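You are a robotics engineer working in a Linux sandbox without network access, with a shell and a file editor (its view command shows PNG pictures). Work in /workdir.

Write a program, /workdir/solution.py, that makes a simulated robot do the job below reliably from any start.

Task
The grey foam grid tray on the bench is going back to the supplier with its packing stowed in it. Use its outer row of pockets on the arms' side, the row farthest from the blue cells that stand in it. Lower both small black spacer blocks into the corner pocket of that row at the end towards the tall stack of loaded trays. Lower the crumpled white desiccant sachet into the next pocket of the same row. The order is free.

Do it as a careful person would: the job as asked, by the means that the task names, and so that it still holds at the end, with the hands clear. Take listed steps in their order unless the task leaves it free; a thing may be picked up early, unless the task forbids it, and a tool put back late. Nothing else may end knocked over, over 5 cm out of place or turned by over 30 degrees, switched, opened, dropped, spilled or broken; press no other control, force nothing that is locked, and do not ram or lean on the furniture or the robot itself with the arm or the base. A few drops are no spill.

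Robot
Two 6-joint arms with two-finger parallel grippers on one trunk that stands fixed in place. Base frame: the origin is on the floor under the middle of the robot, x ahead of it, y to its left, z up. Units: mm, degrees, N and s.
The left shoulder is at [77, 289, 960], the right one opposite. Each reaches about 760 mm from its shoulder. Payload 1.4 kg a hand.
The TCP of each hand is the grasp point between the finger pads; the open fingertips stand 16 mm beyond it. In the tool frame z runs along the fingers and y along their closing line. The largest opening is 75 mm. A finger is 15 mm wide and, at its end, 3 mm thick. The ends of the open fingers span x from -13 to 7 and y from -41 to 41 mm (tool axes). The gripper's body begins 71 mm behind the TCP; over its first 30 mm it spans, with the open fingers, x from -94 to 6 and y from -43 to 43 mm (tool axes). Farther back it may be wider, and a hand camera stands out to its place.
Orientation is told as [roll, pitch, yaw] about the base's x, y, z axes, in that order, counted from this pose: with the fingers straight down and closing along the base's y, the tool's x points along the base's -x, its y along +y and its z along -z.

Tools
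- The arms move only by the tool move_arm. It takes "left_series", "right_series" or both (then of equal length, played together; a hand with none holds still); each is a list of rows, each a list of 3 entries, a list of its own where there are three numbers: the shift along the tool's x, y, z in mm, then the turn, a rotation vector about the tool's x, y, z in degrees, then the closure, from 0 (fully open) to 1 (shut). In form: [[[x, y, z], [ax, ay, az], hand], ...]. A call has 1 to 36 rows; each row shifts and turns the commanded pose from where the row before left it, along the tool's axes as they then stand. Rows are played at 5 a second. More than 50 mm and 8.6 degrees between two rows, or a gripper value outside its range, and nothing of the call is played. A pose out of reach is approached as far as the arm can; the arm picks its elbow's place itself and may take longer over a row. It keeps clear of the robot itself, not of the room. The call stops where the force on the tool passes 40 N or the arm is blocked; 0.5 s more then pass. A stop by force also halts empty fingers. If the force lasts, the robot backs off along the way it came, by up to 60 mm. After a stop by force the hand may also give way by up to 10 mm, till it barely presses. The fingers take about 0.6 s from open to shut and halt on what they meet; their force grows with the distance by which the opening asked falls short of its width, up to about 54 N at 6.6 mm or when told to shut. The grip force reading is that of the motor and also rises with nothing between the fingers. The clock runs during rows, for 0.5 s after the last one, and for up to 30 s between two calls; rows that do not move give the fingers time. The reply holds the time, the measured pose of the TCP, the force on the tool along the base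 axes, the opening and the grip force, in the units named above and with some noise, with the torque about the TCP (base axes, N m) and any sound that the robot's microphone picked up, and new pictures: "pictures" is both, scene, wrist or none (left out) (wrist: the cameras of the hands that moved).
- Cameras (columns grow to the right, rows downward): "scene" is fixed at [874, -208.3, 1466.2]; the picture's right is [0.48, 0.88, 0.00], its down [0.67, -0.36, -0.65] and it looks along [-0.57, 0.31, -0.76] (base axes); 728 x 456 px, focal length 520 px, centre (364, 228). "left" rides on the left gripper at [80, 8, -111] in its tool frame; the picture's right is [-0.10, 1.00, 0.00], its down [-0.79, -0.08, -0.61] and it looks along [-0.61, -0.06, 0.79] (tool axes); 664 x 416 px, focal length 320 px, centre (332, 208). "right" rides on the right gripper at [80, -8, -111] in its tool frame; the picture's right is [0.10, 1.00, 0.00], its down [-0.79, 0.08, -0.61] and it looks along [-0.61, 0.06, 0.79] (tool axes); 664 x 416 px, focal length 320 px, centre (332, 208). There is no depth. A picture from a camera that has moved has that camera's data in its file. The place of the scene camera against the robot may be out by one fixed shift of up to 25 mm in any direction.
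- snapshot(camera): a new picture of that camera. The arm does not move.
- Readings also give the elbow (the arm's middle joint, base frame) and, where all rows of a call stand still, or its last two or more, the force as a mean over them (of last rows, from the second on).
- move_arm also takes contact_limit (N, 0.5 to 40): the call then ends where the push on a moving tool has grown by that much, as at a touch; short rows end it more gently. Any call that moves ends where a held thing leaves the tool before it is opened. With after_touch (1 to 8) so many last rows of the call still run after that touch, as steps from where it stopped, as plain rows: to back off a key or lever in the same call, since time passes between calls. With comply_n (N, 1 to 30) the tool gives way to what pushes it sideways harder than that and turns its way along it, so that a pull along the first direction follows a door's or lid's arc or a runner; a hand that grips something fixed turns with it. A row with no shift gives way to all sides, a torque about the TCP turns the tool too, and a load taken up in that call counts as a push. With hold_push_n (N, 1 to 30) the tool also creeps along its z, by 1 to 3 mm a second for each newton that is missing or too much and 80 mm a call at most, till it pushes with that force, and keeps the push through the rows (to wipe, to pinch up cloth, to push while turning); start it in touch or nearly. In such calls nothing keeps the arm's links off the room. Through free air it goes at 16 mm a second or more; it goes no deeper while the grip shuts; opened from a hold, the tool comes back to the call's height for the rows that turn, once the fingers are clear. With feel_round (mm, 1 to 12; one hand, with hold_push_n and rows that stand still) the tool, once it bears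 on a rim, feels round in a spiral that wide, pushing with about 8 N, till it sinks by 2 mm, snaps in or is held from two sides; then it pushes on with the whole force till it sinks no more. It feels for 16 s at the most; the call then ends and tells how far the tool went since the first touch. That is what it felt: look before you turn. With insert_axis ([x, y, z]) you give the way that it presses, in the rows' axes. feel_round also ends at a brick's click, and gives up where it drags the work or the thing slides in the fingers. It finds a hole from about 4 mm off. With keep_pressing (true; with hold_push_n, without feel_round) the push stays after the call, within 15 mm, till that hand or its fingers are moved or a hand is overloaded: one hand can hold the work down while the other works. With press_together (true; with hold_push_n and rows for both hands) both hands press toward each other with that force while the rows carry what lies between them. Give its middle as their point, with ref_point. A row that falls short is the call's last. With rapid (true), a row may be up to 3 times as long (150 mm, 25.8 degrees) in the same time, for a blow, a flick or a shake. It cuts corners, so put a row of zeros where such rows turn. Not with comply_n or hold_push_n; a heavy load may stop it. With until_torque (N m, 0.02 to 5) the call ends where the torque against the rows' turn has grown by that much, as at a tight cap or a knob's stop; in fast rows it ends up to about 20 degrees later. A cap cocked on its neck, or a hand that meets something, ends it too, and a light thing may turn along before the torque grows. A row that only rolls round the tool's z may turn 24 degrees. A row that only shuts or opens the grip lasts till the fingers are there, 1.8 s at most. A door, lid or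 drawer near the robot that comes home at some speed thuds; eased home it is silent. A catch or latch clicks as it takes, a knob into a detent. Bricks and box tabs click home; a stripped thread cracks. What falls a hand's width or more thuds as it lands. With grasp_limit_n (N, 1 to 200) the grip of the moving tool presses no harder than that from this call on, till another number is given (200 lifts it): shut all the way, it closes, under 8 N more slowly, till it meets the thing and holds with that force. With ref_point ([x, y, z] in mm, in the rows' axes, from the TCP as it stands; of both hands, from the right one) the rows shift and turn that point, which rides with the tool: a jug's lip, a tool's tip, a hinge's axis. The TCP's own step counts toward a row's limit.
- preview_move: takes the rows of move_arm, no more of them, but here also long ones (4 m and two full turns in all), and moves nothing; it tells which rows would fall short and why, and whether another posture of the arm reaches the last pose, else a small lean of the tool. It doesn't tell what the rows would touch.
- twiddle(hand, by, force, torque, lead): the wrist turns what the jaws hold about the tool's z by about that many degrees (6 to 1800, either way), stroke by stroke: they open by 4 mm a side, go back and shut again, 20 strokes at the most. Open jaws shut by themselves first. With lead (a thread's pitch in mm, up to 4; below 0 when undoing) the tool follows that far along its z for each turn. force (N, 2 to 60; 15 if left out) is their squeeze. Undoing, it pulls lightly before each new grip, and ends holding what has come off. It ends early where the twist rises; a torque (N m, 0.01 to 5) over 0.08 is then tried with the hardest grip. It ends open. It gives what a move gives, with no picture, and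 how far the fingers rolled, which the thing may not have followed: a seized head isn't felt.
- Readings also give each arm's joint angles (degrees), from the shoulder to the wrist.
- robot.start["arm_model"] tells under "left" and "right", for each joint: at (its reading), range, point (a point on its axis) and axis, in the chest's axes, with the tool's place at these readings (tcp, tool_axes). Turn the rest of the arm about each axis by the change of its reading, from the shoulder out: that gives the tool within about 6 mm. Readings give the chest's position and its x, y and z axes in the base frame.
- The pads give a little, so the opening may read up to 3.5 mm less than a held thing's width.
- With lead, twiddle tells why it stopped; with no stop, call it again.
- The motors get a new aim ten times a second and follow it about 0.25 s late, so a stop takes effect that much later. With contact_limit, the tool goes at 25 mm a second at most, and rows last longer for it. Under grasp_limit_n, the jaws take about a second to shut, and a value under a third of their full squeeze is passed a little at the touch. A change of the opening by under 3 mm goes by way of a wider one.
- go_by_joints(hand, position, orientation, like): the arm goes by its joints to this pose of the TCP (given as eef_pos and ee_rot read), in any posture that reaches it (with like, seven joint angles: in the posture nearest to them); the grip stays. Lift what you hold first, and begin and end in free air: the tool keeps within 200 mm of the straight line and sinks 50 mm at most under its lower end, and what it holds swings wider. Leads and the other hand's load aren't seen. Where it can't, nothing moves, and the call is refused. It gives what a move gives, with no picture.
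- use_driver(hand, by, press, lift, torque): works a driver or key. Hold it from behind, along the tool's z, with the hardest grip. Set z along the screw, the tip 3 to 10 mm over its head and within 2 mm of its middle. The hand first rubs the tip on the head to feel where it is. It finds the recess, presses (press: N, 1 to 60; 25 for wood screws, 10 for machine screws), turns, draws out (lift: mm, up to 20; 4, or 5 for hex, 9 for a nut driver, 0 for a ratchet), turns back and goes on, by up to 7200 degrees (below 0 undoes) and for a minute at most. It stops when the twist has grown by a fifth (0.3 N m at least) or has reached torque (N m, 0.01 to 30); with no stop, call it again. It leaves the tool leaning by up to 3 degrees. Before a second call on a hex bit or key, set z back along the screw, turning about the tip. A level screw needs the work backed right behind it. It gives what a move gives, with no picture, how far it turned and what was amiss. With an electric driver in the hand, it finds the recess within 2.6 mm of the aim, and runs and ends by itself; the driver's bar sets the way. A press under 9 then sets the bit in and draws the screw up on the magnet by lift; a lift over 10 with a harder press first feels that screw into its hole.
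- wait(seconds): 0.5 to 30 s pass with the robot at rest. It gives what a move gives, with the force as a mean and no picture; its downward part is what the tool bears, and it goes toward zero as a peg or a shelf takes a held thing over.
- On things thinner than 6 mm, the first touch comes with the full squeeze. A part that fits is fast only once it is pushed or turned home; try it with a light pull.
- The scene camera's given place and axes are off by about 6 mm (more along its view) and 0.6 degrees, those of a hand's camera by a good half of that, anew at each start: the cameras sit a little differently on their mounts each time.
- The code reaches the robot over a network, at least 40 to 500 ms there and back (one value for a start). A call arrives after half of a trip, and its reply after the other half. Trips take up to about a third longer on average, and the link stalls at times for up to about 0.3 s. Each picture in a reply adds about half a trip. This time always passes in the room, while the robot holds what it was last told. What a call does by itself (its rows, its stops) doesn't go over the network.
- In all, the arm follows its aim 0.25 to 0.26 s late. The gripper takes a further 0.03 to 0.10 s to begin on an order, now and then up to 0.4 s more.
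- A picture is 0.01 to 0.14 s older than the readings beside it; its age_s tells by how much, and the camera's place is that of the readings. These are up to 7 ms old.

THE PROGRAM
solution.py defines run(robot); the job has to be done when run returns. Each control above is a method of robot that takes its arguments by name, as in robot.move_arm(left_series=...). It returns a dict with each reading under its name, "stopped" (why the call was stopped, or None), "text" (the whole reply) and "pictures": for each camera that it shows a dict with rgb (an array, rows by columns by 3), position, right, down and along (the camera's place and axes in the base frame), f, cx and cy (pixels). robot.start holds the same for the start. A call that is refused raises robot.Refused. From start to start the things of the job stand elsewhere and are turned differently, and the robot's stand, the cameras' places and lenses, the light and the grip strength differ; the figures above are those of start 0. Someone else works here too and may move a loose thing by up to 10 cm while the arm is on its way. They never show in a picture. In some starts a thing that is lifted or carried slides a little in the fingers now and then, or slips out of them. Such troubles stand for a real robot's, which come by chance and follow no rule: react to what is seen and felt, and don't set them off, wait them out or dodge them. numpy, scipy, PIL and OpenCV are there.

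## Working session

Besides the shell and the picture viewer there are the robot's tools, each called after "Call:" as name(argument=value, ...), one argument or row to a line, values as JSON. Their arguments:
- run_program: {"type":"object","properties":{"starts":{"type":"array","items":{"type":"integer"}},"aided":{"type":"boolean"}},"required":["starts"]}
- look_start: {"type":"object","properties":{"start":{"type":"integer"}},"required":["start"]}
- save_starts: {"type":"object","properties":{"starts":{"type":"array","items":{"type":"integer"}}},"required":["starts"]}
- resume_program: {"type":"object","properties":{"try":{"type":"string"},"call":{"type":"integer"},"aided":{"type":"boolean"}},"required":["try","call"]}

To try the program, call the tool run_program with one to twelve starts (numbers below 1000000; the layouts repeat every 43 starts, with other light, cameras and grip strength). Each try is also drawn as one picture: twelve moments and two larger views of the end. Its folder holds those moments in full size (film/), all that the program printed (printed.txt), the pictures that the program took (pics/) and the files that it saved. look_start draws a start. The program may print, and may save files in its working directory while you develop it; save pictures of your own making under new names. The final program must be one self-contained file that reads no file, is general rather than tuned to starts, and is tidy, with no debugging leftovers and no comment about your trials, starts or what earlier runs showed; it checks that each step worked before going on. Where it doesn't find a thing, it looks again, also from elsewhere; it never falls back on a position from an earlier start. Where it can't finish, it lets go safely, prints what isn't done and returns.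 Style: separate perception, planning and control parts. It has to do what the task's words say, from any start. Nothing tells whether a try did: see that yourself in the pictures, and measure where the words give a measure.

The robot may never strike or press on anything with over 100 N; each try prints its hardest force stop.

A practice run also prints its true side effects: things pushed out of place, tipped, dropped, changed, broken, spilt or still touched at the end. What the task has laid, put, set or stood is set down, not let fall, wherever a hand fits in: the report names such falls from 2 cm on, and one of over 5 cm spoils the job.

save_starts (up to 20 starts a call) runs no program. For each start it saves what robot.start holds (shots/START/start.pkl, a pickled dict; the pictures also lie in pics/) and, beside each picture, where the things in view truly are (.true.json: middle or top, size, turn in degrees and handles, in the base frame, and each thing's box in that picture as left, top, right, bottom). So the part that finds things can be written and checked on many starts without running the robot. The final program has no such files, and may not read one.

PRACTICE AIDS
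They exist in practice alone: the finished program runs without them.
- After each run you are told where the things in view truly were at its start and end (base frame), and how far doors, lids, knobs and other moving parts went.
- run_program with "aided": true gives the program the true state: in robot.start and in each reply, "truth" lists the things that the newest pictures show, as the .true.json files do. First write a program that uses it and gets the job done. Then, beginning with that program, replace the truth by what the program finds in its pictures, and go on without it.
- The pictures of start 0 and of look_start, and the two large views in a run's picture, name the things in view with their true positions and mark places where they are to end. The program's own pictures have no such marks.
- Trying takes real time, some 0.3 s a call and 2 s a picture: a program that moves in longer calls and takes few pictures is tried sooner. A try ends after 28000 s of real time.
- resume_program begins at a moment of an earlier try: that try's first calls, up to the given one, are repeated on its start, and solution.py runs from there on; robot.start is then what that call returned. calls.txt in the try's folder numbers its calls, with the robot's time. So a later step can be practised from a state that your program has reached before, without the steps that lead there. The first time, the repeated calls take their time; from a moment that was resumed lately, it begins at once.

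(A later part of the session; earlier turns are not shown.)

Call:
run_program(
  starts=[0,6,1,13],
)

```text
start 0: the program ran to its end; ended at 326 s after 185 calls; force stops 0; side effects: none; picture: runs/010_start0/film.png
truly, at the start (base frame, mm): spacer block middle [437.0, -132.0, 713.0], turned -174.0 degrees; front row eighth pocket top [483.0, 35.0, 744.0], turned -90.0 degrees; spacer block middle [543.0, -148.0, 713.0], turned -160.0 degrees; desiccant sachet middle [642.0, -31.0, 827.0], turned -90.0 degrees; front row seventh pocket top [483.0, 160.0, 744.0], turned -90.0 degrees
truly, at the end (base frame, mm): spacer block middle [525.0, 44.0, 757.0], turned 90.0 degrees; front row eighth pocket top [483.0, 35.0, 744.0], turned -90.0 degrees; spacer block middle [443.0, 36.0, 757.0], turned 91.0 degrees; desiccant sachet middle [472.0, 157.0, 792.0], turned -90.0 degrees; front row seventh pocket top [483.0, 160.0, 744.0], turned -90.0 degrees
[17.5 13.5] q 0.60'] 1.7s
   travel r to [-205.6 -385.9  231.9] arch (0,) miss [1.1 0.7 2.4] op 75.0 t 283.4
   travel l to [-14.6 227.7 131.7] arch (0,) miss [ 2.2 -0.6 -0.6] op 74.6 t 285.8
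   fix l True [-0.   0.9  0.4 -0.3 -0.   0.2]
   look 23
   refind spacer [ 21.9 226.7 -36.6] yaw 0 half [13.5 17.5] q 0.28 moved [ 12.2  -0.1 -50.4]
   travel l to [-137.6   67.2  202.6] arch (0,) miss [ 2.3 -0.1  0.2] op 74.6 t 288.4
   fix l True [-1.6 -0.3 -0.8  0.3  0.   0.2]
   look 24
   found ['spacer [117.1 250.2  13.3] yaw 0 half [17.5 13.5] q 0.61'] 1.4s
   travel l to [ 73.5 257.2 128.5] arch (0,) miss [2.7 5.5 3.3] op 74.6 t 292.8
   fix l True [-1.3 -0.6  0.2 -0.3 -0.3 -0.2]
   look 25
   refind spacer [126.  229.4  17.4] yaw -5 half [13.5 17.5] q 0.34 moved [  8.9 -20.8   4.1]
   travel l to [-204.   318.3  231.9] arch (0,) miss [1.1 0.9 2.7] op 74.6 t 296.1
   travel r to [  37.6 -191.9  119.3] arch (0,) miss [ 0.1  3.2 -4.7] op 75.0 t 299.3
   fix r True [ 1.2 -0.6  0.7  0.1  0.  -0.4]
   look 26
   found ['spacer [309.5 196.6  14.1] yaw 30 half [17.5 13.5] q 0.47'] 1.4s
   travel r to [-149.8 -176.5   88.8] arch (0,) miss [-0.9 -3.5 -0.3] op 75.0 t 303.0
   fix r True [-0.5 -0.6 -0.7 -0.2  0.1 -0.1]
   look 27
   found ['spacer [-170.5 -179.   -84.6] yaw -91 half [17.5 13.5] q 0.54'] 1.2s
   travel r to [-209.5 -386.5  230.4] arch (0,) miss [-2.9  0.6  1.3] op 75.0 t 307.1
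   travel l to [ 30.2  93.8 177. ] arch (0,) miss [2.4 2.1 2.3] op 74.6 t 310.1
   fix l True [ 0.4  1.2 -0.2  0.1 -0.2  0. ]
   look 28
   found ['spacer [127.1 251.2  17.4] yaw -0 half [13.5 17.5] q 0.50'] 1.3s
   travel l to [-106.5  209.2  201.3] arch (0,) miss [1.9 2.6 4.2] op 74.6 t 313.8
   fix l True [-1.6 -1.2  0.  -0.1 -0.1 -0.2]
   look 29
   found ['spacer [-68.8  36.   13.4] yaw 0 half [17.5 13.5] q 0.59'] 1.4s
   travel l to [-202.9  318.8  231.6] arch (0,) miss [3.3 2.2 2.5] op 74.6 t 317.3
   travel r to [-104.2 -293.3  133.2] arch (0,) miss [-1.5  1.9  0.2] op 75.0 t 319.5
   fix r True [ 0.6  0.6  1.4  0.3 -0.2 -0.3]
   look 30
   found ['spacer [-101.4 -283.1  -84.7] yaw 0 half [17.5 13.5] q 0.68'] 1.7s
   travel r to [-132.3 -283.8   58.1] arch (0,) miss [-0.6  0.4  0.6] op 75.0 t 322.9
   fix r False [0. 0. 0. 0. 0. 0.]
   look 31
   refind spacer [-102.2 -267.9  -84.5] yaw 0 half [17.5 13.5] q 0.44 moved [-0.8 15.2  0.2]
PLAN None  0.0s
   travel r to [-208.6 -385.6  231.6] arch (0,) miss [-2.5  1.5  1.6] op 75.0 t 325.5
Not stowed: 1 of 2 spacer block
cpu 33

start 6: the program ran to its end; ended at 202 s after 120 calls; force stops 0; side effects: none; picture: runs/010_start6/film.png
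truly, at the start (base frame, mm): spacer block middle [435.0, -110.0, 713.0], turned 112.0 degrees; front row eighth pocket top [533.0, 174.0, 744.0], turned -90.0 degrees; spacer block middle [594.0, -54.0, 713.0], turned 28.0 degrees; desiccant sachet middle [692.0, 107.0, 827.0], turned -90.0 degrees; front row seventh pocket top [533.0, 298.0, 744.0], turned -90.0 degrees
truly, at the end (base frame, mm): spacer block middle [574.0, 176.0, 757.0], turned 92.0 degrees; front row eighth pocket top [533.0, 174.0, 744.0], turned -90.0 degrees; spacer block middle [491.0, 175.0, 757.0], turned 89.0 degrees; desiccant sachet middle [521.0, 294.0, 792.0], turned -92.0 degrees; front row seventh pocket top [533.0, 298.0, 744.0], turned -90.0 degrees
6  8.9  0.3 -0.8  0.6] lag [ 8.9  0.4 28.5] F [-9.1  3.7  8. ] op 58.8 t 145.1
   slide l to [  53.5 -226.6  -74.9] miss [ 0.1 -0.4  0.2  0.1  0.1 -0. ] lag [ 1.5 -2.2  6.9] F [-6.7  5.1  1.6] op 58.8 t 150.7
   shut 35.3 27.6
   slide l to [  37.7 -225.5   52.4] miss [ 1.  -1.1 10.1 -0.3 -0.3  0. ] lag [ -1.9   3.8 -10.1] F [-5.5  4.4 -2.5] op 35.3 t 161.3
   place [-43.2   0.4 -35.6] [-0.   8.2  0.5]
   travel l to [-49.5   0.4  61.5] arch (0,) miss [-3.2  0.  -2.4] op 35.3 t 165.1
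   fix l True [ 0.2 -2.1 -2.9 -0.  -0.  -0.3]
   look 11
   in hand [ 2.6 -0.  -0.2  1.5 -1.4 -0.2] q 0.83
   place [-43.3   0.4 -36.4] [-1.5  6.2  0.3]
   slide l to [-43.6   0.3  58.3] miss [-0.5  0.3  0.8  0.  -0.2  0.1] lag [-4.6 -1.3 -5.7] F [ 5.8 -2.7 -0.4] op 35.3 t 166.7
   slide l to [-44.6   0.3 -23.7] miss [-0.2  0.9 -0.7  0.1  0.2  0.1] lag [-1.5  0.3  3.1] F [ 0.1 -1.6  2.6] op 35.0 t 174.6
   open 42.0 42.0
   slide l to [-43.6   0.3  58.3] miss [ 0.1 -0.3 -1.2  0.   0.3 -0.1] lag [-3.4  0.1 -8.8] F [-0.8  1.1 -3.3] op 42.0 t 180.6
   travel l to [-90.2  -1.7  96.1] arch (0,) miss [-1.6  0.4 -1.5] op 74.9 t 183.2
   fix l True [-1.   0.4  1.3  0.2 -0.1  0. ]
   look 12
   refind spacer [-24.5   0.3 -40.2] yaw -1 half [17.5 13.5] q 0.51 moved [19.  -0.9  0.3]
   travel l to [-201.1 -177.5  181.5] arch (0,) miss [-0.9 -0.  -0.6] op 74.9 t 185.9
   fix l True [-1.   0.8 -0.6  0.1 -0.1  0.2]
   look 13
   found ['spacer [-174.2 -201.5  -80.4] yaw -88 half [13.5 17.5] q 0.59'] 1.4s
   travel l to [-79.5 130.4 145.4] arch (0,) miss [-0.3 -0.1 -2.5] op 74.9 t 190.5
   fix l True [-0.4  0.2 -0.5 -0.1 -0.1 -0.1]
   look 14
   refind desicc [ -8.6 125.   -6.5] yaw 0 half [25.  47.5] q 0.77 moved [0. 0. 0.]
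   travel l to [-20.2  -4.8  94.7] arch (0,) miss [-1.   0.5  1. ] op 74.9 t 192.7
   fix l True [1.9 1.4 0.5 0.  0.1 0.2]
   look 15
   refind spacer [ 37.3   0.8 -40.3] yaw 1 half [17.5 13.5] q 0.70 moved [-0.2  0.7 -0.3]
   travel l to [-53.2 -30.5 209.9] arch (0,) miss [-1.9  1.3 -2.1] op 74.9 t 195.2
   fix l True [ 0.1  0.2 -0.   0.1  0.2  0.2]
   look 16
   found ['spacer [237.4 105.3  13.6] yaw -89 half [17.5 13.5] q 0.56'] 1.2s
   travel l to [-129.3   69.2  211.1] arch (0,) miss [-3.1 -0.5  0.6] op 74.9 t 198.5
   fix l True [-0.7 -0.4 -0.4 -0.2 -0.3 -0.2]
   look 17
   found ['spacer [-46.    1.8 -40.2] yaw -1 half [17.5 13.5] q 0.81'] 1.3s
PLAN None  0.0s
   travel l to [-258.4  175.6  231.3] arch (0,) miss [-1.2  0.3  1.6] op 74.9 t 202.0
All stowed.
cpu 17

start 1: the program ran to its end; ended at 324 s after 166 calls; force stops 0; side effects: none; picture: runs/010_start1/film.png
truly, at the start (base frame, mm): spacer block middle [625.0, -170.0, 713.0], turned 107.0 degrees; front row eighth pocket top [604.0, -37.0, 744.0], turned -90.0 degrees; spacer block middle [717.0, -183.0, 713.0], turned 54.0 degrees; desiccant sachet middle [763.0, -103.0, 827.0], turned -90.0 degrees; front row seventh pocket top [604.0, 88.0, 744.0], turned -90.0 degrees
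truly, at the end (base frame, mm): spacer block middle [645.0, -32.0, 757.0], turned 93.0 degrees; front row eighth pocket top [604.0, -37.0, 744.0], turned -90.0 degrees; spacer block middle [563.0, -35.0, 757.0], turned 89.0 degrees; desiccant sachet middle [591.0, 88.0, 792.0], turned -92.0 degrees
 17.5] q 0.50'] 1.9s
   travel r to [ -67.2 -101.4  195.6] arch (0,) miss [ 1.2  0.8 -3.8] op 74.9 t 269.7
   fix r True [-0.2 -1.1  0.6 -0.  -0.1 -0. ]
   look 19
   found ['spacer [  1.5 216.8  14.2] yaw 14 half [17.5 13.5] q 0.60'] 1.7s
   travel r to [-328.8 -310.7  231.2] arch (0,) miss [-0.6  1.   0.3] op 74.9 t 275.2
   travel l to [-71.9 219.1 139.7] arch (0,) miss [3.2 1.2 0.7] op 75.0 t 278.3
   fix l True [ 0.4 -1.   0.6 -0.1  0.  -0. ]
   look 20
   refind spacer [ 27.6 236.7 -18.8] yaw 46 half [17.5 35. ] q 0.13 moved [ 26.1  19.9 -33. ]
   travel l to [-160.5   65.8  185.4] arch (0,) miss [ 2.  -0.  -2.9] op 75.0 t 281.4
   fix l True [-1.   0.2 -0.3  0.   0.   0. ]
   look 21
   found ['spacer [-80.7   4.5  13.6] yaw 57 half [17.5 13.5] q 0.53'] 1.8s
   travel l to [-311.8  387.7  231.8] arch (0,) miss [6.2 1.2 0.8] op 75.0 t 287.3
   travel r to [ -23.4 -191.9  126.5] arch (0,) miss [ 2.2 -0.6 -2.9] op 74.9 t 290.6
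   fix r True [ 1.2 -1.1  1.1  0.2 -0.1 -0.2]
   look 22
   found ['spacer [116.3 -16.4  13.3] yaw 15 half [17.5 13.5] q 0.53'] 1.7s
   travel r to [-148.7 -169.1   85.2] arch (0,) miss [ 0.  -0.8 -4.7] op 74.9 t 294.7
   fix r True [ 0.8 -1.1 -0.3 -0.1  0.  -0.1]
   look 23
   found ['spacer [104.1 196.   13.7] yaw 32 half [17.5 13.5] q 0.39'] 1.1s
   travel r to [-51.4  20.2 143.6] arch (0,) miss [ 3.4  1.2 -3.5] op 74.9 t 298.8
   fix r True [ 0.3  1.  -1.8 -0.2 -0.   0.2]
   look 24
   found ['spacer [320.5   6.2  17.4] yaw 14 half [13.5 17.5] q 0.59'] 1.8s
   travel r to [-327.4 -309.8  232.1] arch (0,) miss [0.2 2.1 2. ] op 74.9 t 305.3
   travel l to [-128.6  206.3  183.9] arch (0,) miss [ 2.1  1.2 -2.1] op 75.0 t 308.1
   fix l True [-0.3 -0.5 -0.8 -0.1 -0.1 -0.1]
   look 25
   found ['spacer [ 153.2 -359.9  -84.9] yaw 2 half [17.5 13.5] q 0.66'] 1.6s
   travel l to [-314.7  387.5  231.5] arch (0,) miss [3.4 1.7 1.4] op 75.0 t 313.3
   travel r to [  13.6 -359.2   53.4] arch (0,) miss [-1.9 -1.1 -0.2] op 74.9 t 316.9
   fix r True [ 0.8 -0.7  1.6  0.3 -0.3 -0.2]
   look 26
   refind spacer [ 152.1 -359.9  -85. ] yaw 2 half [17.5 13.5] q -0.45 moved [-1.1 -0.  -0.1]
   travel r to [-123.7 -291.8  124. ] arch (0,) miss [-1.3 -1.8 -0.9] op 74.9 t 319.4
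   fix r True [ 0.5 -0.9 -0.3  0.1 -0.2 -0.2]
   look 27
   found ['spacer [  -0.1 -237.9  -80.7] yaw 14 half [13.5 17.5] q 0.51'] 1.7s
PLAN None  0.0s
   travel r to [-327.3 -312.   230.7] arch (0,) miss [-0.2  0.5  0.3] op 74.9 t 324.0
Not stowed: 1 of 2 spacer block
cpu 33

start 13: the program ran to its end; ended at 326 s after 154 calls; force stops 0; side effects: none; picture: runs/010_start13/film.png
truly, at the start (base frame, mm): spacer block middle [515.0, -133.0, 713.0], turned 47.0 degrees; front row eighth pocket top [618.0, 13.0, 744.0], turned -90.0 degrees; spacer block middle [705.0, -128.0, 713.0], turned 61.0 degrees; desiccant sachet middle [777.0, -53.0, 827.0], turned -90.0 degrees; front row seventh pocket top [618.0, 138.0, 744.0], turned -90.0 degrees
truly, at the end (base frame, mm): spacer block middle [515.0, -133.0, 713.0], turned 47.0 degrees; front row eighth pocket top [618.0, 13.0, 744.0], turned -90.0 degrees; spacer block middle [705.0, -128.0, 713.0], turned 61.0 degrees; desiccant sachet middle [777.0, -53.0, 827.0], turned -90.0 degrees; front row seventh pocket top [618.0, 138.0, 744.0], turned -90.0 degrees
avel r to [-199.7 -201.7  181.8] arch (0,) miss [-2.6 -2.1 -3.9] op 74.9 t 275.7
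   fix r True [-0.2  0.1 -0.3 -0.  -0.   0. ]
   look 30
   found ['desicc [159.  -66.5  28.5] yaw 0 half [25.  47.5] q 0.86'] 0.1s
PLAN ('right', 'desicc [159.  -66.5  28.5] yaw 0 half [25.  47.5] q 0.00', 32.0) [-24.  16.  73.  11. -17.  11.   6.   9.  -7.   2.   2.  -2.   5.  12.] 0.7s
   travel r to [ 45.5 -73.2  78.5] arch (0,) miss [-1.3 -0.9 -0.1] op 74.9 t 281.5
   fix r True [ 0.4  0.1 -0.2 -0.  -0.   0. ]
   look 31
   refind desicc [159.  -66.5  28.5] yaw 0 half [25.  47.5] q 0.96 moved [0. 0. 0.]
   slide r to [ 47.2 -71.1  80.3] miss [-0.2 -0.8 -0.8 -0.  -0.2 -0.3] lag [-0.6 -2.3  5.3] F [-4.4 -2.6  1.8] op 74.9 t 284.4
   slide r to [ 92.8 -69.   60. ] miss [ 0.  -0.4  0.4  0.1 -0.2 -0.1] lag [-1.5  0.5  7.3] F [-6.4 -2.6  2.2] op 74.9 t 290.2
   fix r False [0. 0. 0. 0. 0. 0.]
   look 32
   refind desicc [161.  -48.5  25. ] yaw 90 half [25.  47.5] q 0.79 moved [ 2.  18.  -3.5]
Setback: the desiccant sachet is not ahead of the fingers
   slide r to [ 47.2 -71.1  80.3] miss [ 0.2 -0.1  0.2 -0.1  0.3 -0. ] lag [ -1.5  -2.6 -10.2] F [ 4.3  2.4 -2.9] op 74.9 t 295.2
   travel r to [-198.4 -200.1  185.7] arch (0,) miss [-1.3 -0.5 -0.1] op 74.9 t 299.6
   fix r True [-0.2  0.2 -0.3 -0.  -0.   0. ]
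   look 33
   found ['desicc [159.  -66.5  28.5] yaw 0 half [25.  47.5] q 0.86'] 0.1s
PLAN ('right', 'desicc [159.  -66.5  28.5] yaw 0 half [25.  47.5] q 0.00', 30.9) [-24.  15.  74.  11. -18.  12.  12.   9. -10.   2.   4.  -3.   2.  -1.] 0.6s
   travel r to [ 47.3 -70.6  84.7] arch (0,) miss [-2.7 -1.6 -0.8] op 74.9 t 305.3
   fix r True [ 0.6  0.5 -0.1 -0.  -0.   0.1]
   look 34
   refind desicc [159.  -66.5  28.5] yaw 0 half [25.  47.5] q 0.92 moved [0. 0. 0.]
   slide r to [ 47.6 -71.   80.6] miss [ 0.6  0.8  0.1 -0.1 -0.4  0.2] lag [ 0.  -0.6  8.2] F [-2.8 -0.8  1.9] op 74.9 t 308.1
   slide r to [ 93.1 -68.9  60.1] miss [-0.2 -0.2  0.1  0.   0.1 -0. ] lag [-1.   0.5  6.6] F [-7.5 -3.9  0.4] op 74.9 t 313.9
   fix r False [0. 0. 0. 0. 0. 0.]
   look 35
   refind desicc [161.  -48.5  25. ] yaw 90 half [25.  47.5] q 0.79 moved [ 2.  18.  -3.5]
Setback: the desiccant sachet is not ahead of the fingers
   slide r to [ 47.6 -71.   80.6] miss [-0.7 -0.2 -1.2 -0.   0.  -0.2] lag [ 0.2 -3.1 -9. ] F [ 4.5  1.7 -2.9] op 74.9 t 320.7
   travel r to [-344.4 -361.6  223. ] arch (0,) miss [-3.   0.8 -2. ] op 74.9 t 325.4
Not stowed: 1 of 1 desiccant sachet, 2 of 2 spacer block
cpu 31
```

```bash
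cd /workdir && ls && wc -l parts/*.py dev.py && cat build.sh && cat parts/a_geometry.py
```

```text
build.sh
common.py
dev.py
err.pkl
feas.py
feas.txt
fit0.pkl
fit0.py
fit1.pkl
fit1.py
fit2.pkl
fit2.py
kin0.py
lib.py
lv.py
ov.py
ov2.py
parts
pics
runs
sh2.py
sheet.py
shots
solution.py
start0
t_ba.py
t_blk.py
t_blk2.py
t_dbg.py
t_err.py
t_err2.py
t_fing.py
t_lag.py
t_ov.py
t_plan.py
t_plan2.py
t_reg.py
t_sa.py
t_shrink.py
t_stack.py
tab.py
v
views.pkl
x1.py
x2.py
xarm.py
xbase.py
  230 parts/a_geometry.py
  333 parts/b_vision.py
   84 parts/c_locator.py
  219 parts/d_things.py
  293 parts/f_planning.py
  139 parts/g_control.py
  252 parts/h_job.py
   62 dev.py
 1612 total
#!/bin/sh
cd /workdir; cat parts/[a-z]_*.py > lib.py
if [ "$1" = dev ]; then cat lib.py dev.py > solution.py; fi
if [ "$1" = final ]; then cp lib.py solution.py; fi
"""Stow two spacer blocks and a desiccant sachet in the front row of a foam tray.

The tray is the measuring reference: every picture is registered against its
pocket grid, which gives the true place of the camera and so of the hand.  All
things and all plans are kept in the tray frame, whose origin is the middle of
the corner pocket at rim height, with x along the pockets (away from the arms),
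y along the row (away from the stack) and z up.  Units: mm, degrees, N.

Parts: geometry, perception, planning, control, and the job itself.
"""
from dataclasses import dataclass

import cv2
import numpy as np
from scipy.spatial.transform import Rotation

# ======================================================================
# Geometry: dimensions of the parts, poses, arm kinematics
# ======================================================================

PITCH = np.array([209.3, 124.6])            # pocket spacing along x and y
GRID = (4, 8)                               # rows that matter, pockets a row
POCKET_HALF = np.array([89.0, 38.0])
POCKET_DEPTH = 54.0
MOUTH_HALF = np.array([92.7, 41.4])         # upper edge of the bevel round a pocket
TRAY_CORNER = np.array([-133.7, -88.2])
TRAY_SIZE = np.array([1300.0, 1046.6])
TRAY_HEIGHT = 98.0
RIM_ABOVE_FLOOR = 798.0
SLOT_CENTRE = np.array([159.0, -66.5])      # hand slot in the tray's side rim
SLOT_HALF = np.array([55.0, 12.5])
SLOT_DEPTH = 19.0
BLOCK_HALF = np.array([35.0, 17.5, 13.5])
SACHET_HALF = np.array([57.0, 25.0, 47.5])

FULL_OPENING = 75.0
FINGER_FRONT = 6.0                          # tool x of the fingers' flat side
FINGER_PROFILE = np.array([                 # tool z, thickness, tool x of the back
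    (15, 2.2, -4), (10, 3.7, -11), (0, 5.0, -17), (-12, 7.7, -27), (-25, 12.7, -33),
    (-36, 17.7, -44), (-46, 21.6, -75), (-56, 25.3, -88), (-70, 26.0, -88)])
FINGERS_DOWN = np.diag([-1.0, 1.0, -1.0])
UP = np.array([0.0, 0.0, 1.0])
SIDE_SIGN = {"right": -1.0, "left": 1.0}


def rotation(vector):
    """Matrix of a rotation vector in degrees."""
    return Rotation.from_rotvec(np.array(vector, float), degrees=True).as_matrix()


def rotation_vector(matrix):
    return Rotation.from_matrix(matrix).as_rotvec(degrees=True)


def attitude(yaw, tilt=0.0, lean=0.0):
    """Turn about z, lean about the new x, then tilt the underside forwards."""
    angles = np.stack(np.broadcast_arrays(yaw, lean, -np.asarray(tilt, float)), -1)
    return Rotation.from_euler("ZXY", angles, degrees=True).as_matrix()


def unit(vectors):
    return vectors / np.maximum(np.linalg.norm(vectors, axis=-1, keepdims=True), 1e-9)


def turn(matrices, vectors):
    return np.einsum("...ij,...j->...i", matrices, vectors)


class Pose:
    """A position and a rotation matrix, or a whole batch of them."""

    def __init__(self, p=(0.0, 0.0, 0.0), R=None):
        self.p = np.array(p, float)
        self.R = np.eye(3) if R is None else np.array(R, float)

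    def __matmul__(self, other):
        return Pose(self.p + turn(self.R, other.p), self.R @ other.R)

    def __getitem__(self, index):
        return Pose(self.p[index], self.R[index])

    def inverse(self):
        back = np.swapaxes(self.R, -1, -2)
        return Pose(-turn(back, self.p), back)

    def apply(self, points):
        return np.asarray(points, float) @ np.swapaxes(self.R, -1, -2) + (
            self.p if self.p.ndim == 1 else self.p[:, None])

    def shifted(self, offset):
        return Pose(self.p + offset, self.R)

    def nudged(self, change):
        """Shift by change[:3] and turn in place by the rotation vector change[3:]."""
        return Pose(self.p + change[..., :3], rotation(change[..., 3:]) @ self.R)

    def change_to(self, other):
        """The nudge that leads from this pose to the other."""
        spin = rotation_vector(other.R @ np.swapaxes(self.R, -1, -2))
        return np.concatenate([other.p - self.p, spin], -1)


def stack_poses(poses):
    return Pose([pose.p for pose in poses], [pose.R for pose in poses])


def tool_reading(reply, side):
    """The tool's pose in the base frame as the motors tell it."""
    angles = Rotation.from_euler("xyz", reply[side + "_ee_rot"], degrees=True)
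    return Pose(reply[side + "_eef_pos"], angles.as_matrix() @ FINGERS_DOWN)


def box_corners(half):
    return np.array([(x, y, z) for x in (-1, 1) for y in (-1, 1) for z in (-1, 1)]) * half


@dataclass(eq=False)
class Kind:
    """One kind of thing to stow, and how it is held."""

    name: str
    count: int
    pocket: np.ndarray          # middle of the pocket that it belongs in
    taper: np.ndarray           # its corners, as parts of those of its box
    force: float
    widths: tuple               # openings of a sound grip, as parts of its width
    grip_low: tuple             # bounds of a grip: along it, over its middle, tilt
    grip_high: tuple
    play: float                 # room wanted round it where it is set down


BLOCK = Kind("spacer block", 2, np.zeros(2), np.ones(3), 32.0, (0.84, 1.12), (-34, -2, -20), (25, 20, 65), 6.0)
SACHET = Kind("desiccant sachet", 1, PITCH * (0, 1), np.array([0.92, 0.3, 1.0]), 18.0, (0.3, 1.1),
              (-40, 0, 0), (25, 28, 88), 12.0)


@dataclass(eq=False)
class Thing:
    """A box-like thing; its x is the axis that will lie along a pocket, its z is up."""

    kind: Kind
    pose: Pose
    half: np.ndarray
    quality: float = 0.0        # how well a picture bore it out
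    looked_at: bool = False     # from close by

    def at(self, pose, quality=0.0):
        return Thing(self.kind, pose, self.half, quality)

    def corners(self):
        return self.pose.apply(box_corners(self.half))

    def near(self, other, distance):
        """Whether the two lie within about this distance of each other all over."""
        return np.linalg.norm(self.corners() - other.corners(), axis=1).max() < distance

    def stowed(self):
        return bool((np.abs(self.pose.p[:2] - self.kind.pocket) < POCKET_HALF).all() and self.pose.p[2] < 10)


def pocket_offset(points):
    """The middle of the pocket nearest to each point, and the point's offset from it."""
    middle = np.maximum(np.round(points[..., :2] / PITCH), 0) * PITCH
    return middle, points[..., :2] - middle


def over_tray(points):
    return (points[..., :2] > TRAY_CORNER).all(-1)


class Kinematics:
    """Closed-form model of one arm, in the base frame.

    Joints: waist, shoulder, elbow, wrist pitch, wrist swing, roll (degrees, with
    the elbow at zero when straight).
    """

    UPPER, FORE, WRIST = 264.0, 252.2, 74.0
    SHOULDER_OFFSET = 20.0
    WRIST_CENTRE = np.array([-43.4, 0.0, -166.5])       # in the tool frame
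    LOW = np.array([-100.0, -80.0, 0.0, -70.0, -84.0, -114.0])
    HIGH = np.array([100.0, 114.0, 155.0, 97.5, 84.0, 114.0])

    def __init__(self, side):
        self.base = np.array([60.0, 300.0 * SIDE_SIGN[side], 960.0])

    def joints(self, tool):
        """Joint angles, and how far (about mm) the pose lies inside the arm's range."""
        centre = tool.p + turn(tool.R, self.WRIST_CENTRE) - self.base
        waist = np.arctan2(centre[..., 1], centre[..., 0])
        outward = np.stack([np.cos(waist), np.sin(waist), 0 * waist], -1)
        normal = np.cross(UP, outward)
        along, across = tool.R[..., 2], tool.R[..., 0]
        swing = np.clip((along * normal).sum(-1), -1, 1)
        link = unit(along - swing[..., None] * normal)
        wrist = centre - self.WRIST * link
        radius, height = (wrist * outward).sum(-1) - self.SHOULDER_OFFSET, wrist[..., 2]
        span = np.hypot(radius, height)
        cosine = (span ** 2 - self.UPPER ** 2 - self.FORE ** 2) / (2 * self.UPPER * self.FORE)
        elbow = np.arccos(np.clip(cosine, -1, 1))
        shoulder = np.arctan2(radius, height) - np.arctan2(
            self.FORE * np.sin(elbow), self.UPPER + self.FORE * cosine.clip(-1, 1))
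        pitch = np.arctan2((link * outward).sum(-1), link[..., 2]) % (2 * np.pi) - shoulder - elbow
        under = np.cross(normal, link)
        roll = np.arctan2((np.cross(under, across) * along).sum(-1), (under * across).sum(-1))
        angles = np.degrees(np.stack([waist, shoulder, elbow, pitch, np.arcsin(swing), roll], -1))
        slack = np.minimum(self.HIGH - angles, angles - self.LOW + [0, 0, 90, 0, 0, 0]).min(-1)
        return angles, np.minimum(self.UPPER + self.FORE - 3.0 - span, 2.0 * slack)

    def chain(self, angles):
        """Tool pose, with a point on each joint's axis and the axes themselves."""
        waist, shoulder, elbow, pitch, swing, roll = np.moveaxis(np.radians(angles), -1, 0)[..., None]
        outward = np.concatenate([np.cos(waist), np.sin(waist), 0 * waist], -1)
        normal = np.cross(UP, outward)

        def direction(angle):
            return outward * np.sin(angle) + UP * np.cos(angle)

        at_shoulder = self.base + self.SHOULDER_OFFSET * outward
        at_elbow = at_shoulder + self.UPPER * direction(shoulder)
        at_wrist = at_elbow + self.FORE * direction(shoulder + elbow)
        link = direction(shoulder + elbow + pitch)
        centre = at_wrist + self.WRIST * link
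        along = link * np.cos(swing) + normal * np.sin(swing)
        under = np.cross(normal, link)
        across = under * np.cos(roll) + np.cross(along, under) * np.sin(roll)
        axes = np.stack([across, np.cross(along, across), along], -1)
        points = np.stack([self.base + 0 * centre, at_shoulder, at_elbow, at_wrist, centre, centre], -2)
        pivots = np.stack([UP + 0 * centre, normal, normal, normal, -under, along], -2)
        return Pose(centre - turn(axes, self.WRIST_CENTRE), axes), points, pivots
```

```bash
cd /workdir && cat parts/b_vision.py parts/c_locator.py
```

```text
# ======================================================================
# Perception
# ======================================================================

class View:
    """A picture with its camera; `pose` has the columns right, down and along."""

    def __init__(self, picture, pose=None):
        self.rgb = np.asarray(picture["rgb"], np.float32)
        self.shade = cv2.GaussianBlur(np.log(self.rgb.mean(2) + 8.0), (0, 0), 0.6)
        self.white = float(np.percentile(self.shade[::4, ::4], 90))
        tint = cv2.GaussianBlur(np.log((self.rgb[..., 2] + 8.0) / (self.rgb[..., 0] + 8.0)), (0, 0), 1.0)
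        self.tint = tint - np.median(tint[self.shade > self.white - 0.2])       # above zero: bluish
        self.cells = cv2.dilate(cv2.erode(np.float32(self.tint > 0.35), np.ones((9, 9))), np.ones((15, 15)))
        self.focal = float(picture["f"])
        self.centre = np.array([picture["cx"], picture["cy"]], float)
        axes = np.stack([picture["right"], picture["down"], picture["along"]], 1)
        self.stated = Pose(picture["position"], Rotation.from_matrix(axes).as_matrix())
        self.pose = pose or self.stated
        self.blind = np.zeros(self.shade.shape, np.float32)     # 1 where the hand is in the way

    def project(self, points, pose=None):
        """Pixels of points; those behind the lens land far outside the picture."""
        pose = pose or self.pose
        local = (np.asarray(points, float) - pose.p) @ pose.R
        pixels = self.centre + self.focal * local[..., :2] / np.maximum(local[..., 2:], 5.0)
        return np.where(local[..., 2:] > 5.0, pixels, -1e4)

    def rays(self, pixels):
        plane = (np.asarray(pixels, float) - self.centre) / self.focal
        return unit(np.concatenate([plane, np.ones_like(plane[..., :1])], -1)) @ self.pose.R.T

    def sample(self, image, pixels, outside=0.0):
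        """Bilinear values of an image at an array of pixels of any shape."""
        flat = (np.asarray(pixels).reshape(-1, 2) - 0.5).astype(np.float32)
        count = len(flat)
        padded = np.zeros((count // 1024 + 1, 1024, 2), np.float32)
        padded.reshape(-1, 2)[:count] = flat
        values = cv2.remap(image, padded, None, cv2.INTER_LINEAR,
                           borderMode=cv2.BORDER_CONSTANT, borderValue=outside)
        return values.reshape((-1,) + image.shape[2:])[:count].reshape(pixels.shape[:-1] + image.shape[2:])

    def sees(self, pixels):
        return self.sample(self.blind, pixels, outside=1.0) < 0.01

    def paint(self, image, points, value=1.0, pose=None, grow=0):
        """Fill the outline of a convex solid."""
        pixels = self.project(points, pose)
        pixels = pixels[pixels[:, 0] > -9e3]
        if len(pixels) >= 3:
            hull = cv2.convexHull(np.round(pixels - 0.5).astype(np.int32))
            cv2.fillConvexPoly(image, hull, value)
            if grow:
                cv2.polylines(image, [hull], True, value, 2 * grow + 1)


@dataclass
class Edges:
    """Short straight pieces of a model's outline."""

    middle: np.ndarray
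    half: np.ndarray
    bright: np.ndarray      # direction towards the brighter side
    either: np.ndarray      # true where either side may be the brighter one

    @classmethod
    def along(cls, lines, length):
        """Cut lines (start, end, bright side, either) into pieces of about this length."""
        pieces = []
        for start, end, bright, either in lines:
            start, run = np.array(start, float), np.subtract(end, start)
            count = max(1, round(np.linalg.norm(run) / length))
            pieces += [(start + run * (k + 0.5) / count, run * 0.42 / count, bright, either)
                       for k in range(count)]
        return cls(*(np.array(column) for column in zip(*pieces)))

    def moved(self, pose):
        return Edges(pose.apply(self.middle), self.half @ pose.R.T, self.bright @ pose.R.T, self.either)

    def __getitem__(self, index):
        return Edges(self.middle[index], self.half[index], self.bright[index], self.either[index])


def mouth_lines(row, column):
    (x, y), (length, width), (mx, my) = MOUTH_HALF, POCKET_HALF, PITCH * (row, column)
    sides = [((mx - length, my + s * y, 0), (mx + length, my + s * y, 0), (0, s, 0), False) for s in (-1, 1)]
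    ends = [((mx + s * x, my - width, 0), (mx + s * x, my + width, 0), (s, 0, 0), False) for s in (-1, 1)]
    return sides + ends


def tray_edges():
    """The mouths of the pockets and the two near outer edges of the tray's top."""
    lines = [line for cell in np.ndindex(*GRID) for line in mouth_lines(*cell)]
    cx, cy = TRAY_CORNER
    lines.append(((cx, cy + 18, -2), (cx, cy + 1000, -2), (1, 0, 0), True))
    lines.append(((cx + 18, cy, -2), (cx + 900, cy, -2), (0, 1, 0), True))
    return Edges.along(lines, 26.0)


def finger_edges():
    """The outline of the open fingers as the hand's own camera sees it."""
    lines = []
    for s in (-1, 1):
        outer = [(FINGER_FRONT, s * (FULL_OPENING / 2 + thick), z) for z, thick, _ in FINGER_PROFILE[:8]]
        inner = [(back, s * FULL_OPENING / 2, z) for z, _, back in FINGER_PROFILE[:6]]
        lines += [(a, b, (0, s, 0), False) for a, b in zip(outer, outer[1:])]
        lines += [(a, b, (0, -s, 0), False) for a, b in zip(inner, inner[1:])]
        lines.append((outer[0], (FINGER_FRONT,) + inner[0][1:], (0, 0, 1), False))
    return Edges.along(lines, 100.0)


TRAY_EDGES = tray_edges()
FINGER_EDGES = finger_edges()


@dataclass
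class Match:
    """Result of aligning a model: the nudge found, its covariance and its support."""

    change: np.ndarray
    covariance: np.ndarray
    support: float          # weighted count of pieces that lie on an edge of the picture
    share: float            # their part of all pieces in view


def trace_edges(view, edges, reach, softness):
    """For each piece in view, the strongest step across it within `reach` pixels."""
    ends = view.project(np.stack([edges.middle - edges.half, edges.middle + edges.half], 1))
    middle = view.project(edges.middle)
    run = ends[:, 1] - ends[:, 0]
    usable = view.sees(ends).all(1) & view.sees(middle) & (np.linalg.norm(run, axis=1) > 2.5)
    index = np.flatnonzero(usable)
    ends, middle, run = ends[index], middle[index], run[index]
    normal = unit(run[:, ::-1] * [-1, 1])
    scale = ((view.project(edges.middle[index] + edges.bright[index]) - middle) * normal).sum(1)
    normal *= np.where(scale < 0, -1.0, 1.0)[:, None]
    grain = np.clip(np.abs(scale) * softness, 1.0, 4.0)
    span = np.maximum(reach * np.clip(np.abs(scale) * softness, 1.0, 3.0), 2.0 * grain)
    steps = np.linspace(-1, 1, int(np.clip(3 * reach, 8, 32)) | 1)
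    line = ends[:, :1] + run[:, None] * np.linspace(0, 1, 10)[:, None]

    def profile(shift):
        offsets = (span[:, None] * steps + shift[:, None])[..., None] * normal[:, None]
        return view.sample(view.shade, line[:, None] + offsets[:, :, None], np.nan).mean(2)

    contrast = np.nan_to_num(profile(grain) - profile(-grain))
    contrast = np.where(edges.either[index, None], np.abs(contrast), contrast)
    peak = np.argmax((contrast * np.exp(-0.5 * steps ** 2))[:, 1:-1], 1) + 1
    before, at, after = (contrast[np.arange(len(peak)), peak + k] for k in (-1, 0, 1))
    fraction = np.clip(0.5 * (before - after) / np.minimum(before - 2 * at + after, -1e-6), -1, 1)
    offset = span * (steps[peak] + fraction * (steps[1] - steps[0]))
    weight = np.clip((at - 0.03) / 0.1, 0, 1)
    return index, middle + offset[:, None] * normal, normal, weight, grain


def align(view, edges, pivot, covariance, reaches, start=None, softness=0.6):
    """Nudge a model about a pivot, within a prior covariance, onto the picture's edges."""
    change = np.zeros(6) if start is None else np.array(start, float)
    prior = information = np.linalg.inv(covariance)
    centred = edges.moved(Pose(-pivot))
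    support = share = 0.0
    for reach in reaches:
        placed = centred.moved(Pose(pivot).nudged(change))
        index, found, normal, weight, grain = trace_edges(view, placed, reach, softness)
        if len(index) < 4:
            return Match(np.zeros(6), covariance, 0.0, 0.0)
        tolerance = grain * max(0.6, reach / 5)
        for _ in range(4):
            arm = centred.middle[index] @ rotation(change[3:]).T
            points = pivot + change[:3] + arm
            local = (points - view.pose.p) @ view.pose.R
            slope = np.column_stack([normal, -(normal * local[:, :2]).sum(1) / local[:, 2]])
            slope = (view.focal * slope / local[:, 2:]) @ view.pose.R.T
            jacobian = np.hstack([slope, np.radians(np.cross(arm, slope))])
            miss = ((found - view.project(points)) * normal).sum(1)
            trust = weight / (tolerance ** 2 + miss ** 2) / 4
            information = prior + jacobian.T @ (jacobian * trust[:, None])
            change = change + np.linalg.solve(information, jacobian.T @ (trust * miss) - prior @ change)
        support = float((weight * np.exp(-0.5 * (miss / (0.8 * grain)) ** 2)).sum())
        share = support / len(index)
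    return Match(change, np.linalg.inv(information), support, share)


def register(view, anchor, covariance, seeds):
    """Place a camera against the tray.

    `anchor` is a pose fixed to the camera, uncertain by `covariance`; `seeds` are
    nudges of it to start from.  Returns the best match as a nudge of the anchor.
    """
    def opposite(change):
        """Moving the anchor one way looks like moving the tray the other way."""
        return np.concatenate([-rotation(-change[3:]) @ change[:3], -change[3:]])

    spread = np.sqrt(np.diag(covariance))
    widest = view.focal * np.radians(spread[3:].max()) + 2.0 * spread[:3].max()
    reaches = [r for r in (11, 7) if r < 1.3 * widest] + [5, 3, 2]
    prior = np.linalg.inv(covariance)
    matches = []
    for seed in seeds:
        matches.append(align(view, TRAY_EDGES, anchor.p, covariance, reaches, opposite(seed)))
        best = max(matches, key=lambda m: m.support - 0.25 * m.change @ prior @ m.change)
        if len(matches) >= 5 and best.share > 0.65:
            break
    best.change = opposite(best.change)
    return best


def search_tray(view, turns):
    """Likely tray poses in the base frame, best first, by correlating plan views.

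    `turns` are trial rotations of the camera.  Each result is the tray pose as it
    would be with the camera as stated.
    """
    cell = 5.0
    xs, ys = np.arange(0.0, 1500.0, cell), np.arange(-550.0, 1100.0, cell)
    plane = np.stack(np.broadcast_arrays(xs[:, None], ys, RIM_ABOVE_FLOOR), -1)
    corner = TRAY_CORNER - 10
    templates = np.zeros((4, 140, 150), np.float32)
    for along in np.linspace(-1, 1, 5):
        cells = np.round(((TRAY_EDGES.middle + along * TRAY_EDGES.half)[:, :2] - corner) / cell).astype(int)
        for (i, j), bright, either in zip(cells, TRAY_EDGES.bright, TRAY_EDGES.either):
            if i < templates.shape[1] and j < templates.shape[2]:
                axis = int(bright[1] != 0)
                templates[axis + 2 * either, i, j] = bright[axis]
    found = []
    for spin in turns:
        pose = Pose(view.stated.p, rotation(spin) @ view.stated.R)
        pixels = view.project(plane, pose)
        seen = cv2.erode(view.sees(pixels).astype(np.float32), np.ones((5, 5)))
        plan = cv2.GaussianBlur(view.sample(view.shade, pixels), (0, 0), 0.8)
        slopes = [np.tanh(np.gradient(plan, axis=axis) / 0.05) * seen for axis in (0, 1)]
        slopes = [a * np.clip(1.2 - np.abs(b), 0, 1) for a, b in (slopes, slopes[::-1])]
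        layers = slopes + [np.abs(slope) for slope in slopes] + [seen]
        kernels = list(templates) + [-0.15 * np.abs(templates).sum(0)]
        score = sum(cv2.matchTemplate(cv2.GaussianBlur(layer.astype(np.float32), (0, 0), 0.8), kernel, cv2.TM_CCORR)
                    for layer, kernel in zip(layers, kernels))
        for _ in range(2):
            i, j = np.unravel_index(np.argmax(score), score.shape)
            tray = Pose([xs[i] - corner[0], ys[j] - corner[1], RIM_ABOVE_FLOOR])
            found.append((score[i, j], view.stated @ pose.inverse() @ tray))
            score[max(i - 8, 0):i + 9, max(j - 8, 0):j + 9] = -np.inf
    return [tray for _, tray in sorted(found, key=lambda item: -item[0])]


def lock_on_grid(view, turns):
    """Set a camera's pose against the pocket grid, up to whole pockets; true if that worked."""
    covariance = np.diag(np.array([8.0, 8.0, 15.0, 2.0, 2.0, 2.0]) ** 2)
    results = []
    for tray in search_tray(view, turns)[:5]:
        view.pose = tray.inverse() @ view.stated
        along = view.pose.R[:, 2]
        focus = Pose(view.pose.p - along * view.pose.p[2] / min(along[2], -0.3))
        match = register(view, focus, covariance, [np.zeros(6)])
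        results.append((match, focus.nudged(match.change) @ focus.inverse() @ view.pose))
    match, view.pose = max(results, key=lambda result: result[0].support * result[0].share)
    return match.support > 30 and match.share > 0.4


def corner_evidence(view):
    """For a camera locked on the grid: how well each pocket passes as the corner one."""
    rows, columns = range(-2, 4), range(-4, 8)
    seen = np.zeros((len(rows), len(columns)))
    for i, j in np.ndindex(*seen.shape):
        edges = Edges.along(mouth_lines(rows[i], columns[j]), 26.0)
        index, found, normal, weight, grain = trace_edges(view, edges, 3, 0.6)
        miss = ((found - view.project(edges.middle[index])) * normal).sum(1)
        seen[i, j] = (weight * np.exp(-0.5 * (miss / grain) ** 2) - 0.35).sum()
    beyond = seen[::-1, ::-1].cumsum(0).cumsum(1)[::-1, ::-1]
    offsets = [(*(PITCH * (row, column)), 0.0) for row in rows for column in columns]
    return np.array(offsets), beyond.ravel() - beyond.max()


def find_tray(views, anchors):
    """The tray's pose in the base frame by a vote of cameras, or None if it stays in doubt.

    Each view is locked on the grid and its anchor is the point near which its stated
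    pose is best.  The views' poses end up in the tray frame.
    """
    ballots = []
    for view, anchor in zip(views, anchors):
        offsets, evidence = corner_evidence(view)
        placed = (view.pose @ view.stated.inverse()).apply(anchor)
        ballots.append((anchor - placed + offsets, offsets, evidence))
    if not ballots:
        return None
    origins = np.vstack([origin for origin, _, _ in ballots])
    votes = np.zeros(len(origins))
    for origin, _, evidence in ballots:
        gaps = np.linalg.norm(origins[:, None, :2] - origin[:, :2], axis=-1)
        votes += np.where(gaps.min(1) < 50, np.maximum(evidence[gaps.argmin(1)], -25), -25)
    best = origins[votes.argmax()]
    rivals = np.linalg.norm(origins[:, :2] - best[:2], axis=1) > 70
    if votes.max() - votes[rivals].max() < 4:
        return None
    agreed = []
    for view, (origin, offsets, _) in zip(views, ballots):
        nearest = np.linalg.norm(origin - best, axis=1).argmin()
        view.pose = view.pose.shifted(-offsets[nearest])
        agreed += [origin[nearest, :2]] * bool(np.linalg.norm((origin[nearest] - best)[:2]) < 50)
    return Pose([*np.mean(agreed, 0), RIM_ABOVE_FLOOR])


def blind_to_hand(view, mount, opening):
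    """Mark the pixels that the fingers and their carriage cover."""
    for s in (-1, 1):
        sections = [[(x, s * (opening / 2 + y), z) for x in (FINGER_FRONT, back) for y in (0, thick)]
                    for z, thick, back in FINGER_PROFILE]
        for upper, lower in zip(sections, sections[1:]):
            view.paint(view.blind, upper + lower, pose=mount, grow=4)
    carriage = [(x, y, z) for x in (FINGER_FRONT + 2, -60) for y in (-62, 62) for z in (-61, -100)]
    view.paint(view.blind, carriage, pose=mount, grow=4)


def blind_to_arms(view, reply, frame):
    """Mark the pixels that the arms cover in a fixed camera; `frame` is the base's pose."""
    for side in SIDE_SIGN:
        kinematics, tool = Kinematics(side), tool_reading(reply, side)
        joints = kinematics.chain(kinematics.joints(tool)[0])[1]
        for start, end in zip(joints, joints[1:]):
            view.paint(view.blind, frame.apply(np.vstack([box_corners(48.0) + start, box_corners(48.0) + end])))
        view.paint(view.blind, (frame @ tool).apply(box_corners([70, 80, 100]) + [-40, 0, -70]))
        view.paint(view.blind, (frame @ tool).apply(box_corners([60, 30, 30]) + [50, 0, -111]))


def calibrate_mount(view, mount):
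    """The camera's true pose in the tool frame, from the open fingers in its picture."""
    view.pose = mount
    spread = np.array([3.0, 3.0, 3.0, 0.35, 0.35, 0.35])
    match = align(view, FINGER_EDGES, mount.p, np.diag(spread ** 2), (11, 7, 5, 3, 2), softness=0.3)
    fingers = Pose(mount.p).nudged(match.change) @ Pose(-mount.p)
    return fingers.inverse() @ mount


class Locator:
    """Where the hands truly are in the tray frame: a Kalman filter over the readings' errors.

    The state holds the error of the tray's pose and, for each arm, an offset and a
    slope for each joint and a local rest that fades as the hand moves on.
    """

    TRAY_SPREAD = [12.0, 12.0, 4.0, 1.5]
    JOINT_SPREAD = [0.8, 2.0, 2.5, 3.0, 2.2, 2.5] + [1.2] * 6
    LOCAL_SPREAD = np.array([2.0, 2.0, 2.0, 0.3, 0.3, 0.3])
    LOCAL_RANGE = 300.0
    MIDDLE = np.array([0.0, 35.0, 60.0, 60.0, 0.0, 0.0])

    def __init__(self, tray, readings):
        self.tray = tray
        self.kinematics = {side: Kinematics(side) for side in SIDE_SIGN}
        self.slots = {"right": slice(4, 22), "left": slice(22, 40)}
        self.last_fix = dict(readings)
        self.state = np.zeros(40)
        self.covariance = np.diag(np.square(self.TRAY_SPREAD + 2 * (self.JOINT_SPREAD + list(self.LOCAL_SPREAD))))
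        for side, read in readings.items():             # the fingertips are only some mm off
            effect = self._effect(side, read)[:3]
            effect[:, :4] = 0
            spread = effect @ self.covariance
            self.covariance -= spread.T @ np.linalg.solve(spread @ effect.T + 49.0 * np.eye(3), spread)

    def _effect(self, side, read):
        """How the state shows as a nudge of the tool."""
        angles = self.kinematics[side].joints(read)[0]
        _, points, axes = self.kinematics[side].chain(angles)
        jacobian = np.hstack([np.radians(np.cross(axes, read.p - points)), axes]).T
        effect = np.zeros((6, 40))
        effect[:3, :3] = np.eye(3)
        effect[:, 3] = [*np.radians(np.cross(UP, read.p - self.tray.p)), *UP]
        effect[:, self.slots[side]] = np.hstack([jacobian, jacobian * np.radians(angles - self.MIDDLE), np.eye(6)])
        return effect

    def _carried(self, side, read):
        """The state and its covariance as they hold at this reading."""
        travel = np.linalg.norm(self.last_fix[side].change_to(read) * [1, 1, 1, 3, 3, 3])
        kept = np.exp(-(travel + 10.0) / self.LOCAL_RANGE)
        local = slice(self.slots[side].stop - 6, self.slots[side].stop)
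        scale, noise = np.ones(40), np.zeros(40)
        scale[local], noise[local] = kept, (1 - kept ** 2) * self.LOCAL_SPREAD ** 2
        return scale * self.state, np.outer(scale, scale) * self.covariance + np.diag(noise)

    def tray_pose(self):
        """The tray in the base frame, by the best knowledge."""
        return self.tray @ Pose(self.state[:3], rotation(self.state[3] * UP)).inverse()

    def locate(self, side, read):
        """The true pose that goes with a reading."""
        error = self._effect(side, read) @ self._carried(side, read)[0]
        return (self.tray.inverse() @ read).nudged(error)

    def aim(self, side, true):
        """The reading that goes with a true pose."""
        read = self.tray @ true
        for _ in range(4):
            read = read.nudged(self.locate(side, read).change_to(true))
        return read

    def fix(self, side, read, view, mount, guess=None):
        """Learn from a hand camera's picture and set its pose; true if the tray was matched."""
        state, covariance = self._carried(side, read)
        effect = self._effect(side, read)
        expected = effect @ covariance @ effect.T
        tool = self.locate(side, read)
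        view.pose = tool @ mount
        seeds = np.random.default_rng(0).multivariate_normal(np.zeros(6), expected, 30)
        seeds[0] = 0
        if guess is not None:
            seeds[1] = tool.change_to(guess @ mount.inverse())
        match = register(view, tool, expected, seeds)
        if match.support < 10 or match.share < 0.45 or match.change @ np.linalg.solve(expected, match.change) > 45:
            return False
        gain = np.linalg.solve(expected, effect @ covariance).T
        self.state = state + gain @ match.change
        self.covariance = covariance - gain @ (expected - match.covariance) @ gain.T
        self.last_fix[side] = read
        view.pose = self.locate(side, read) @ mount
        return True
```

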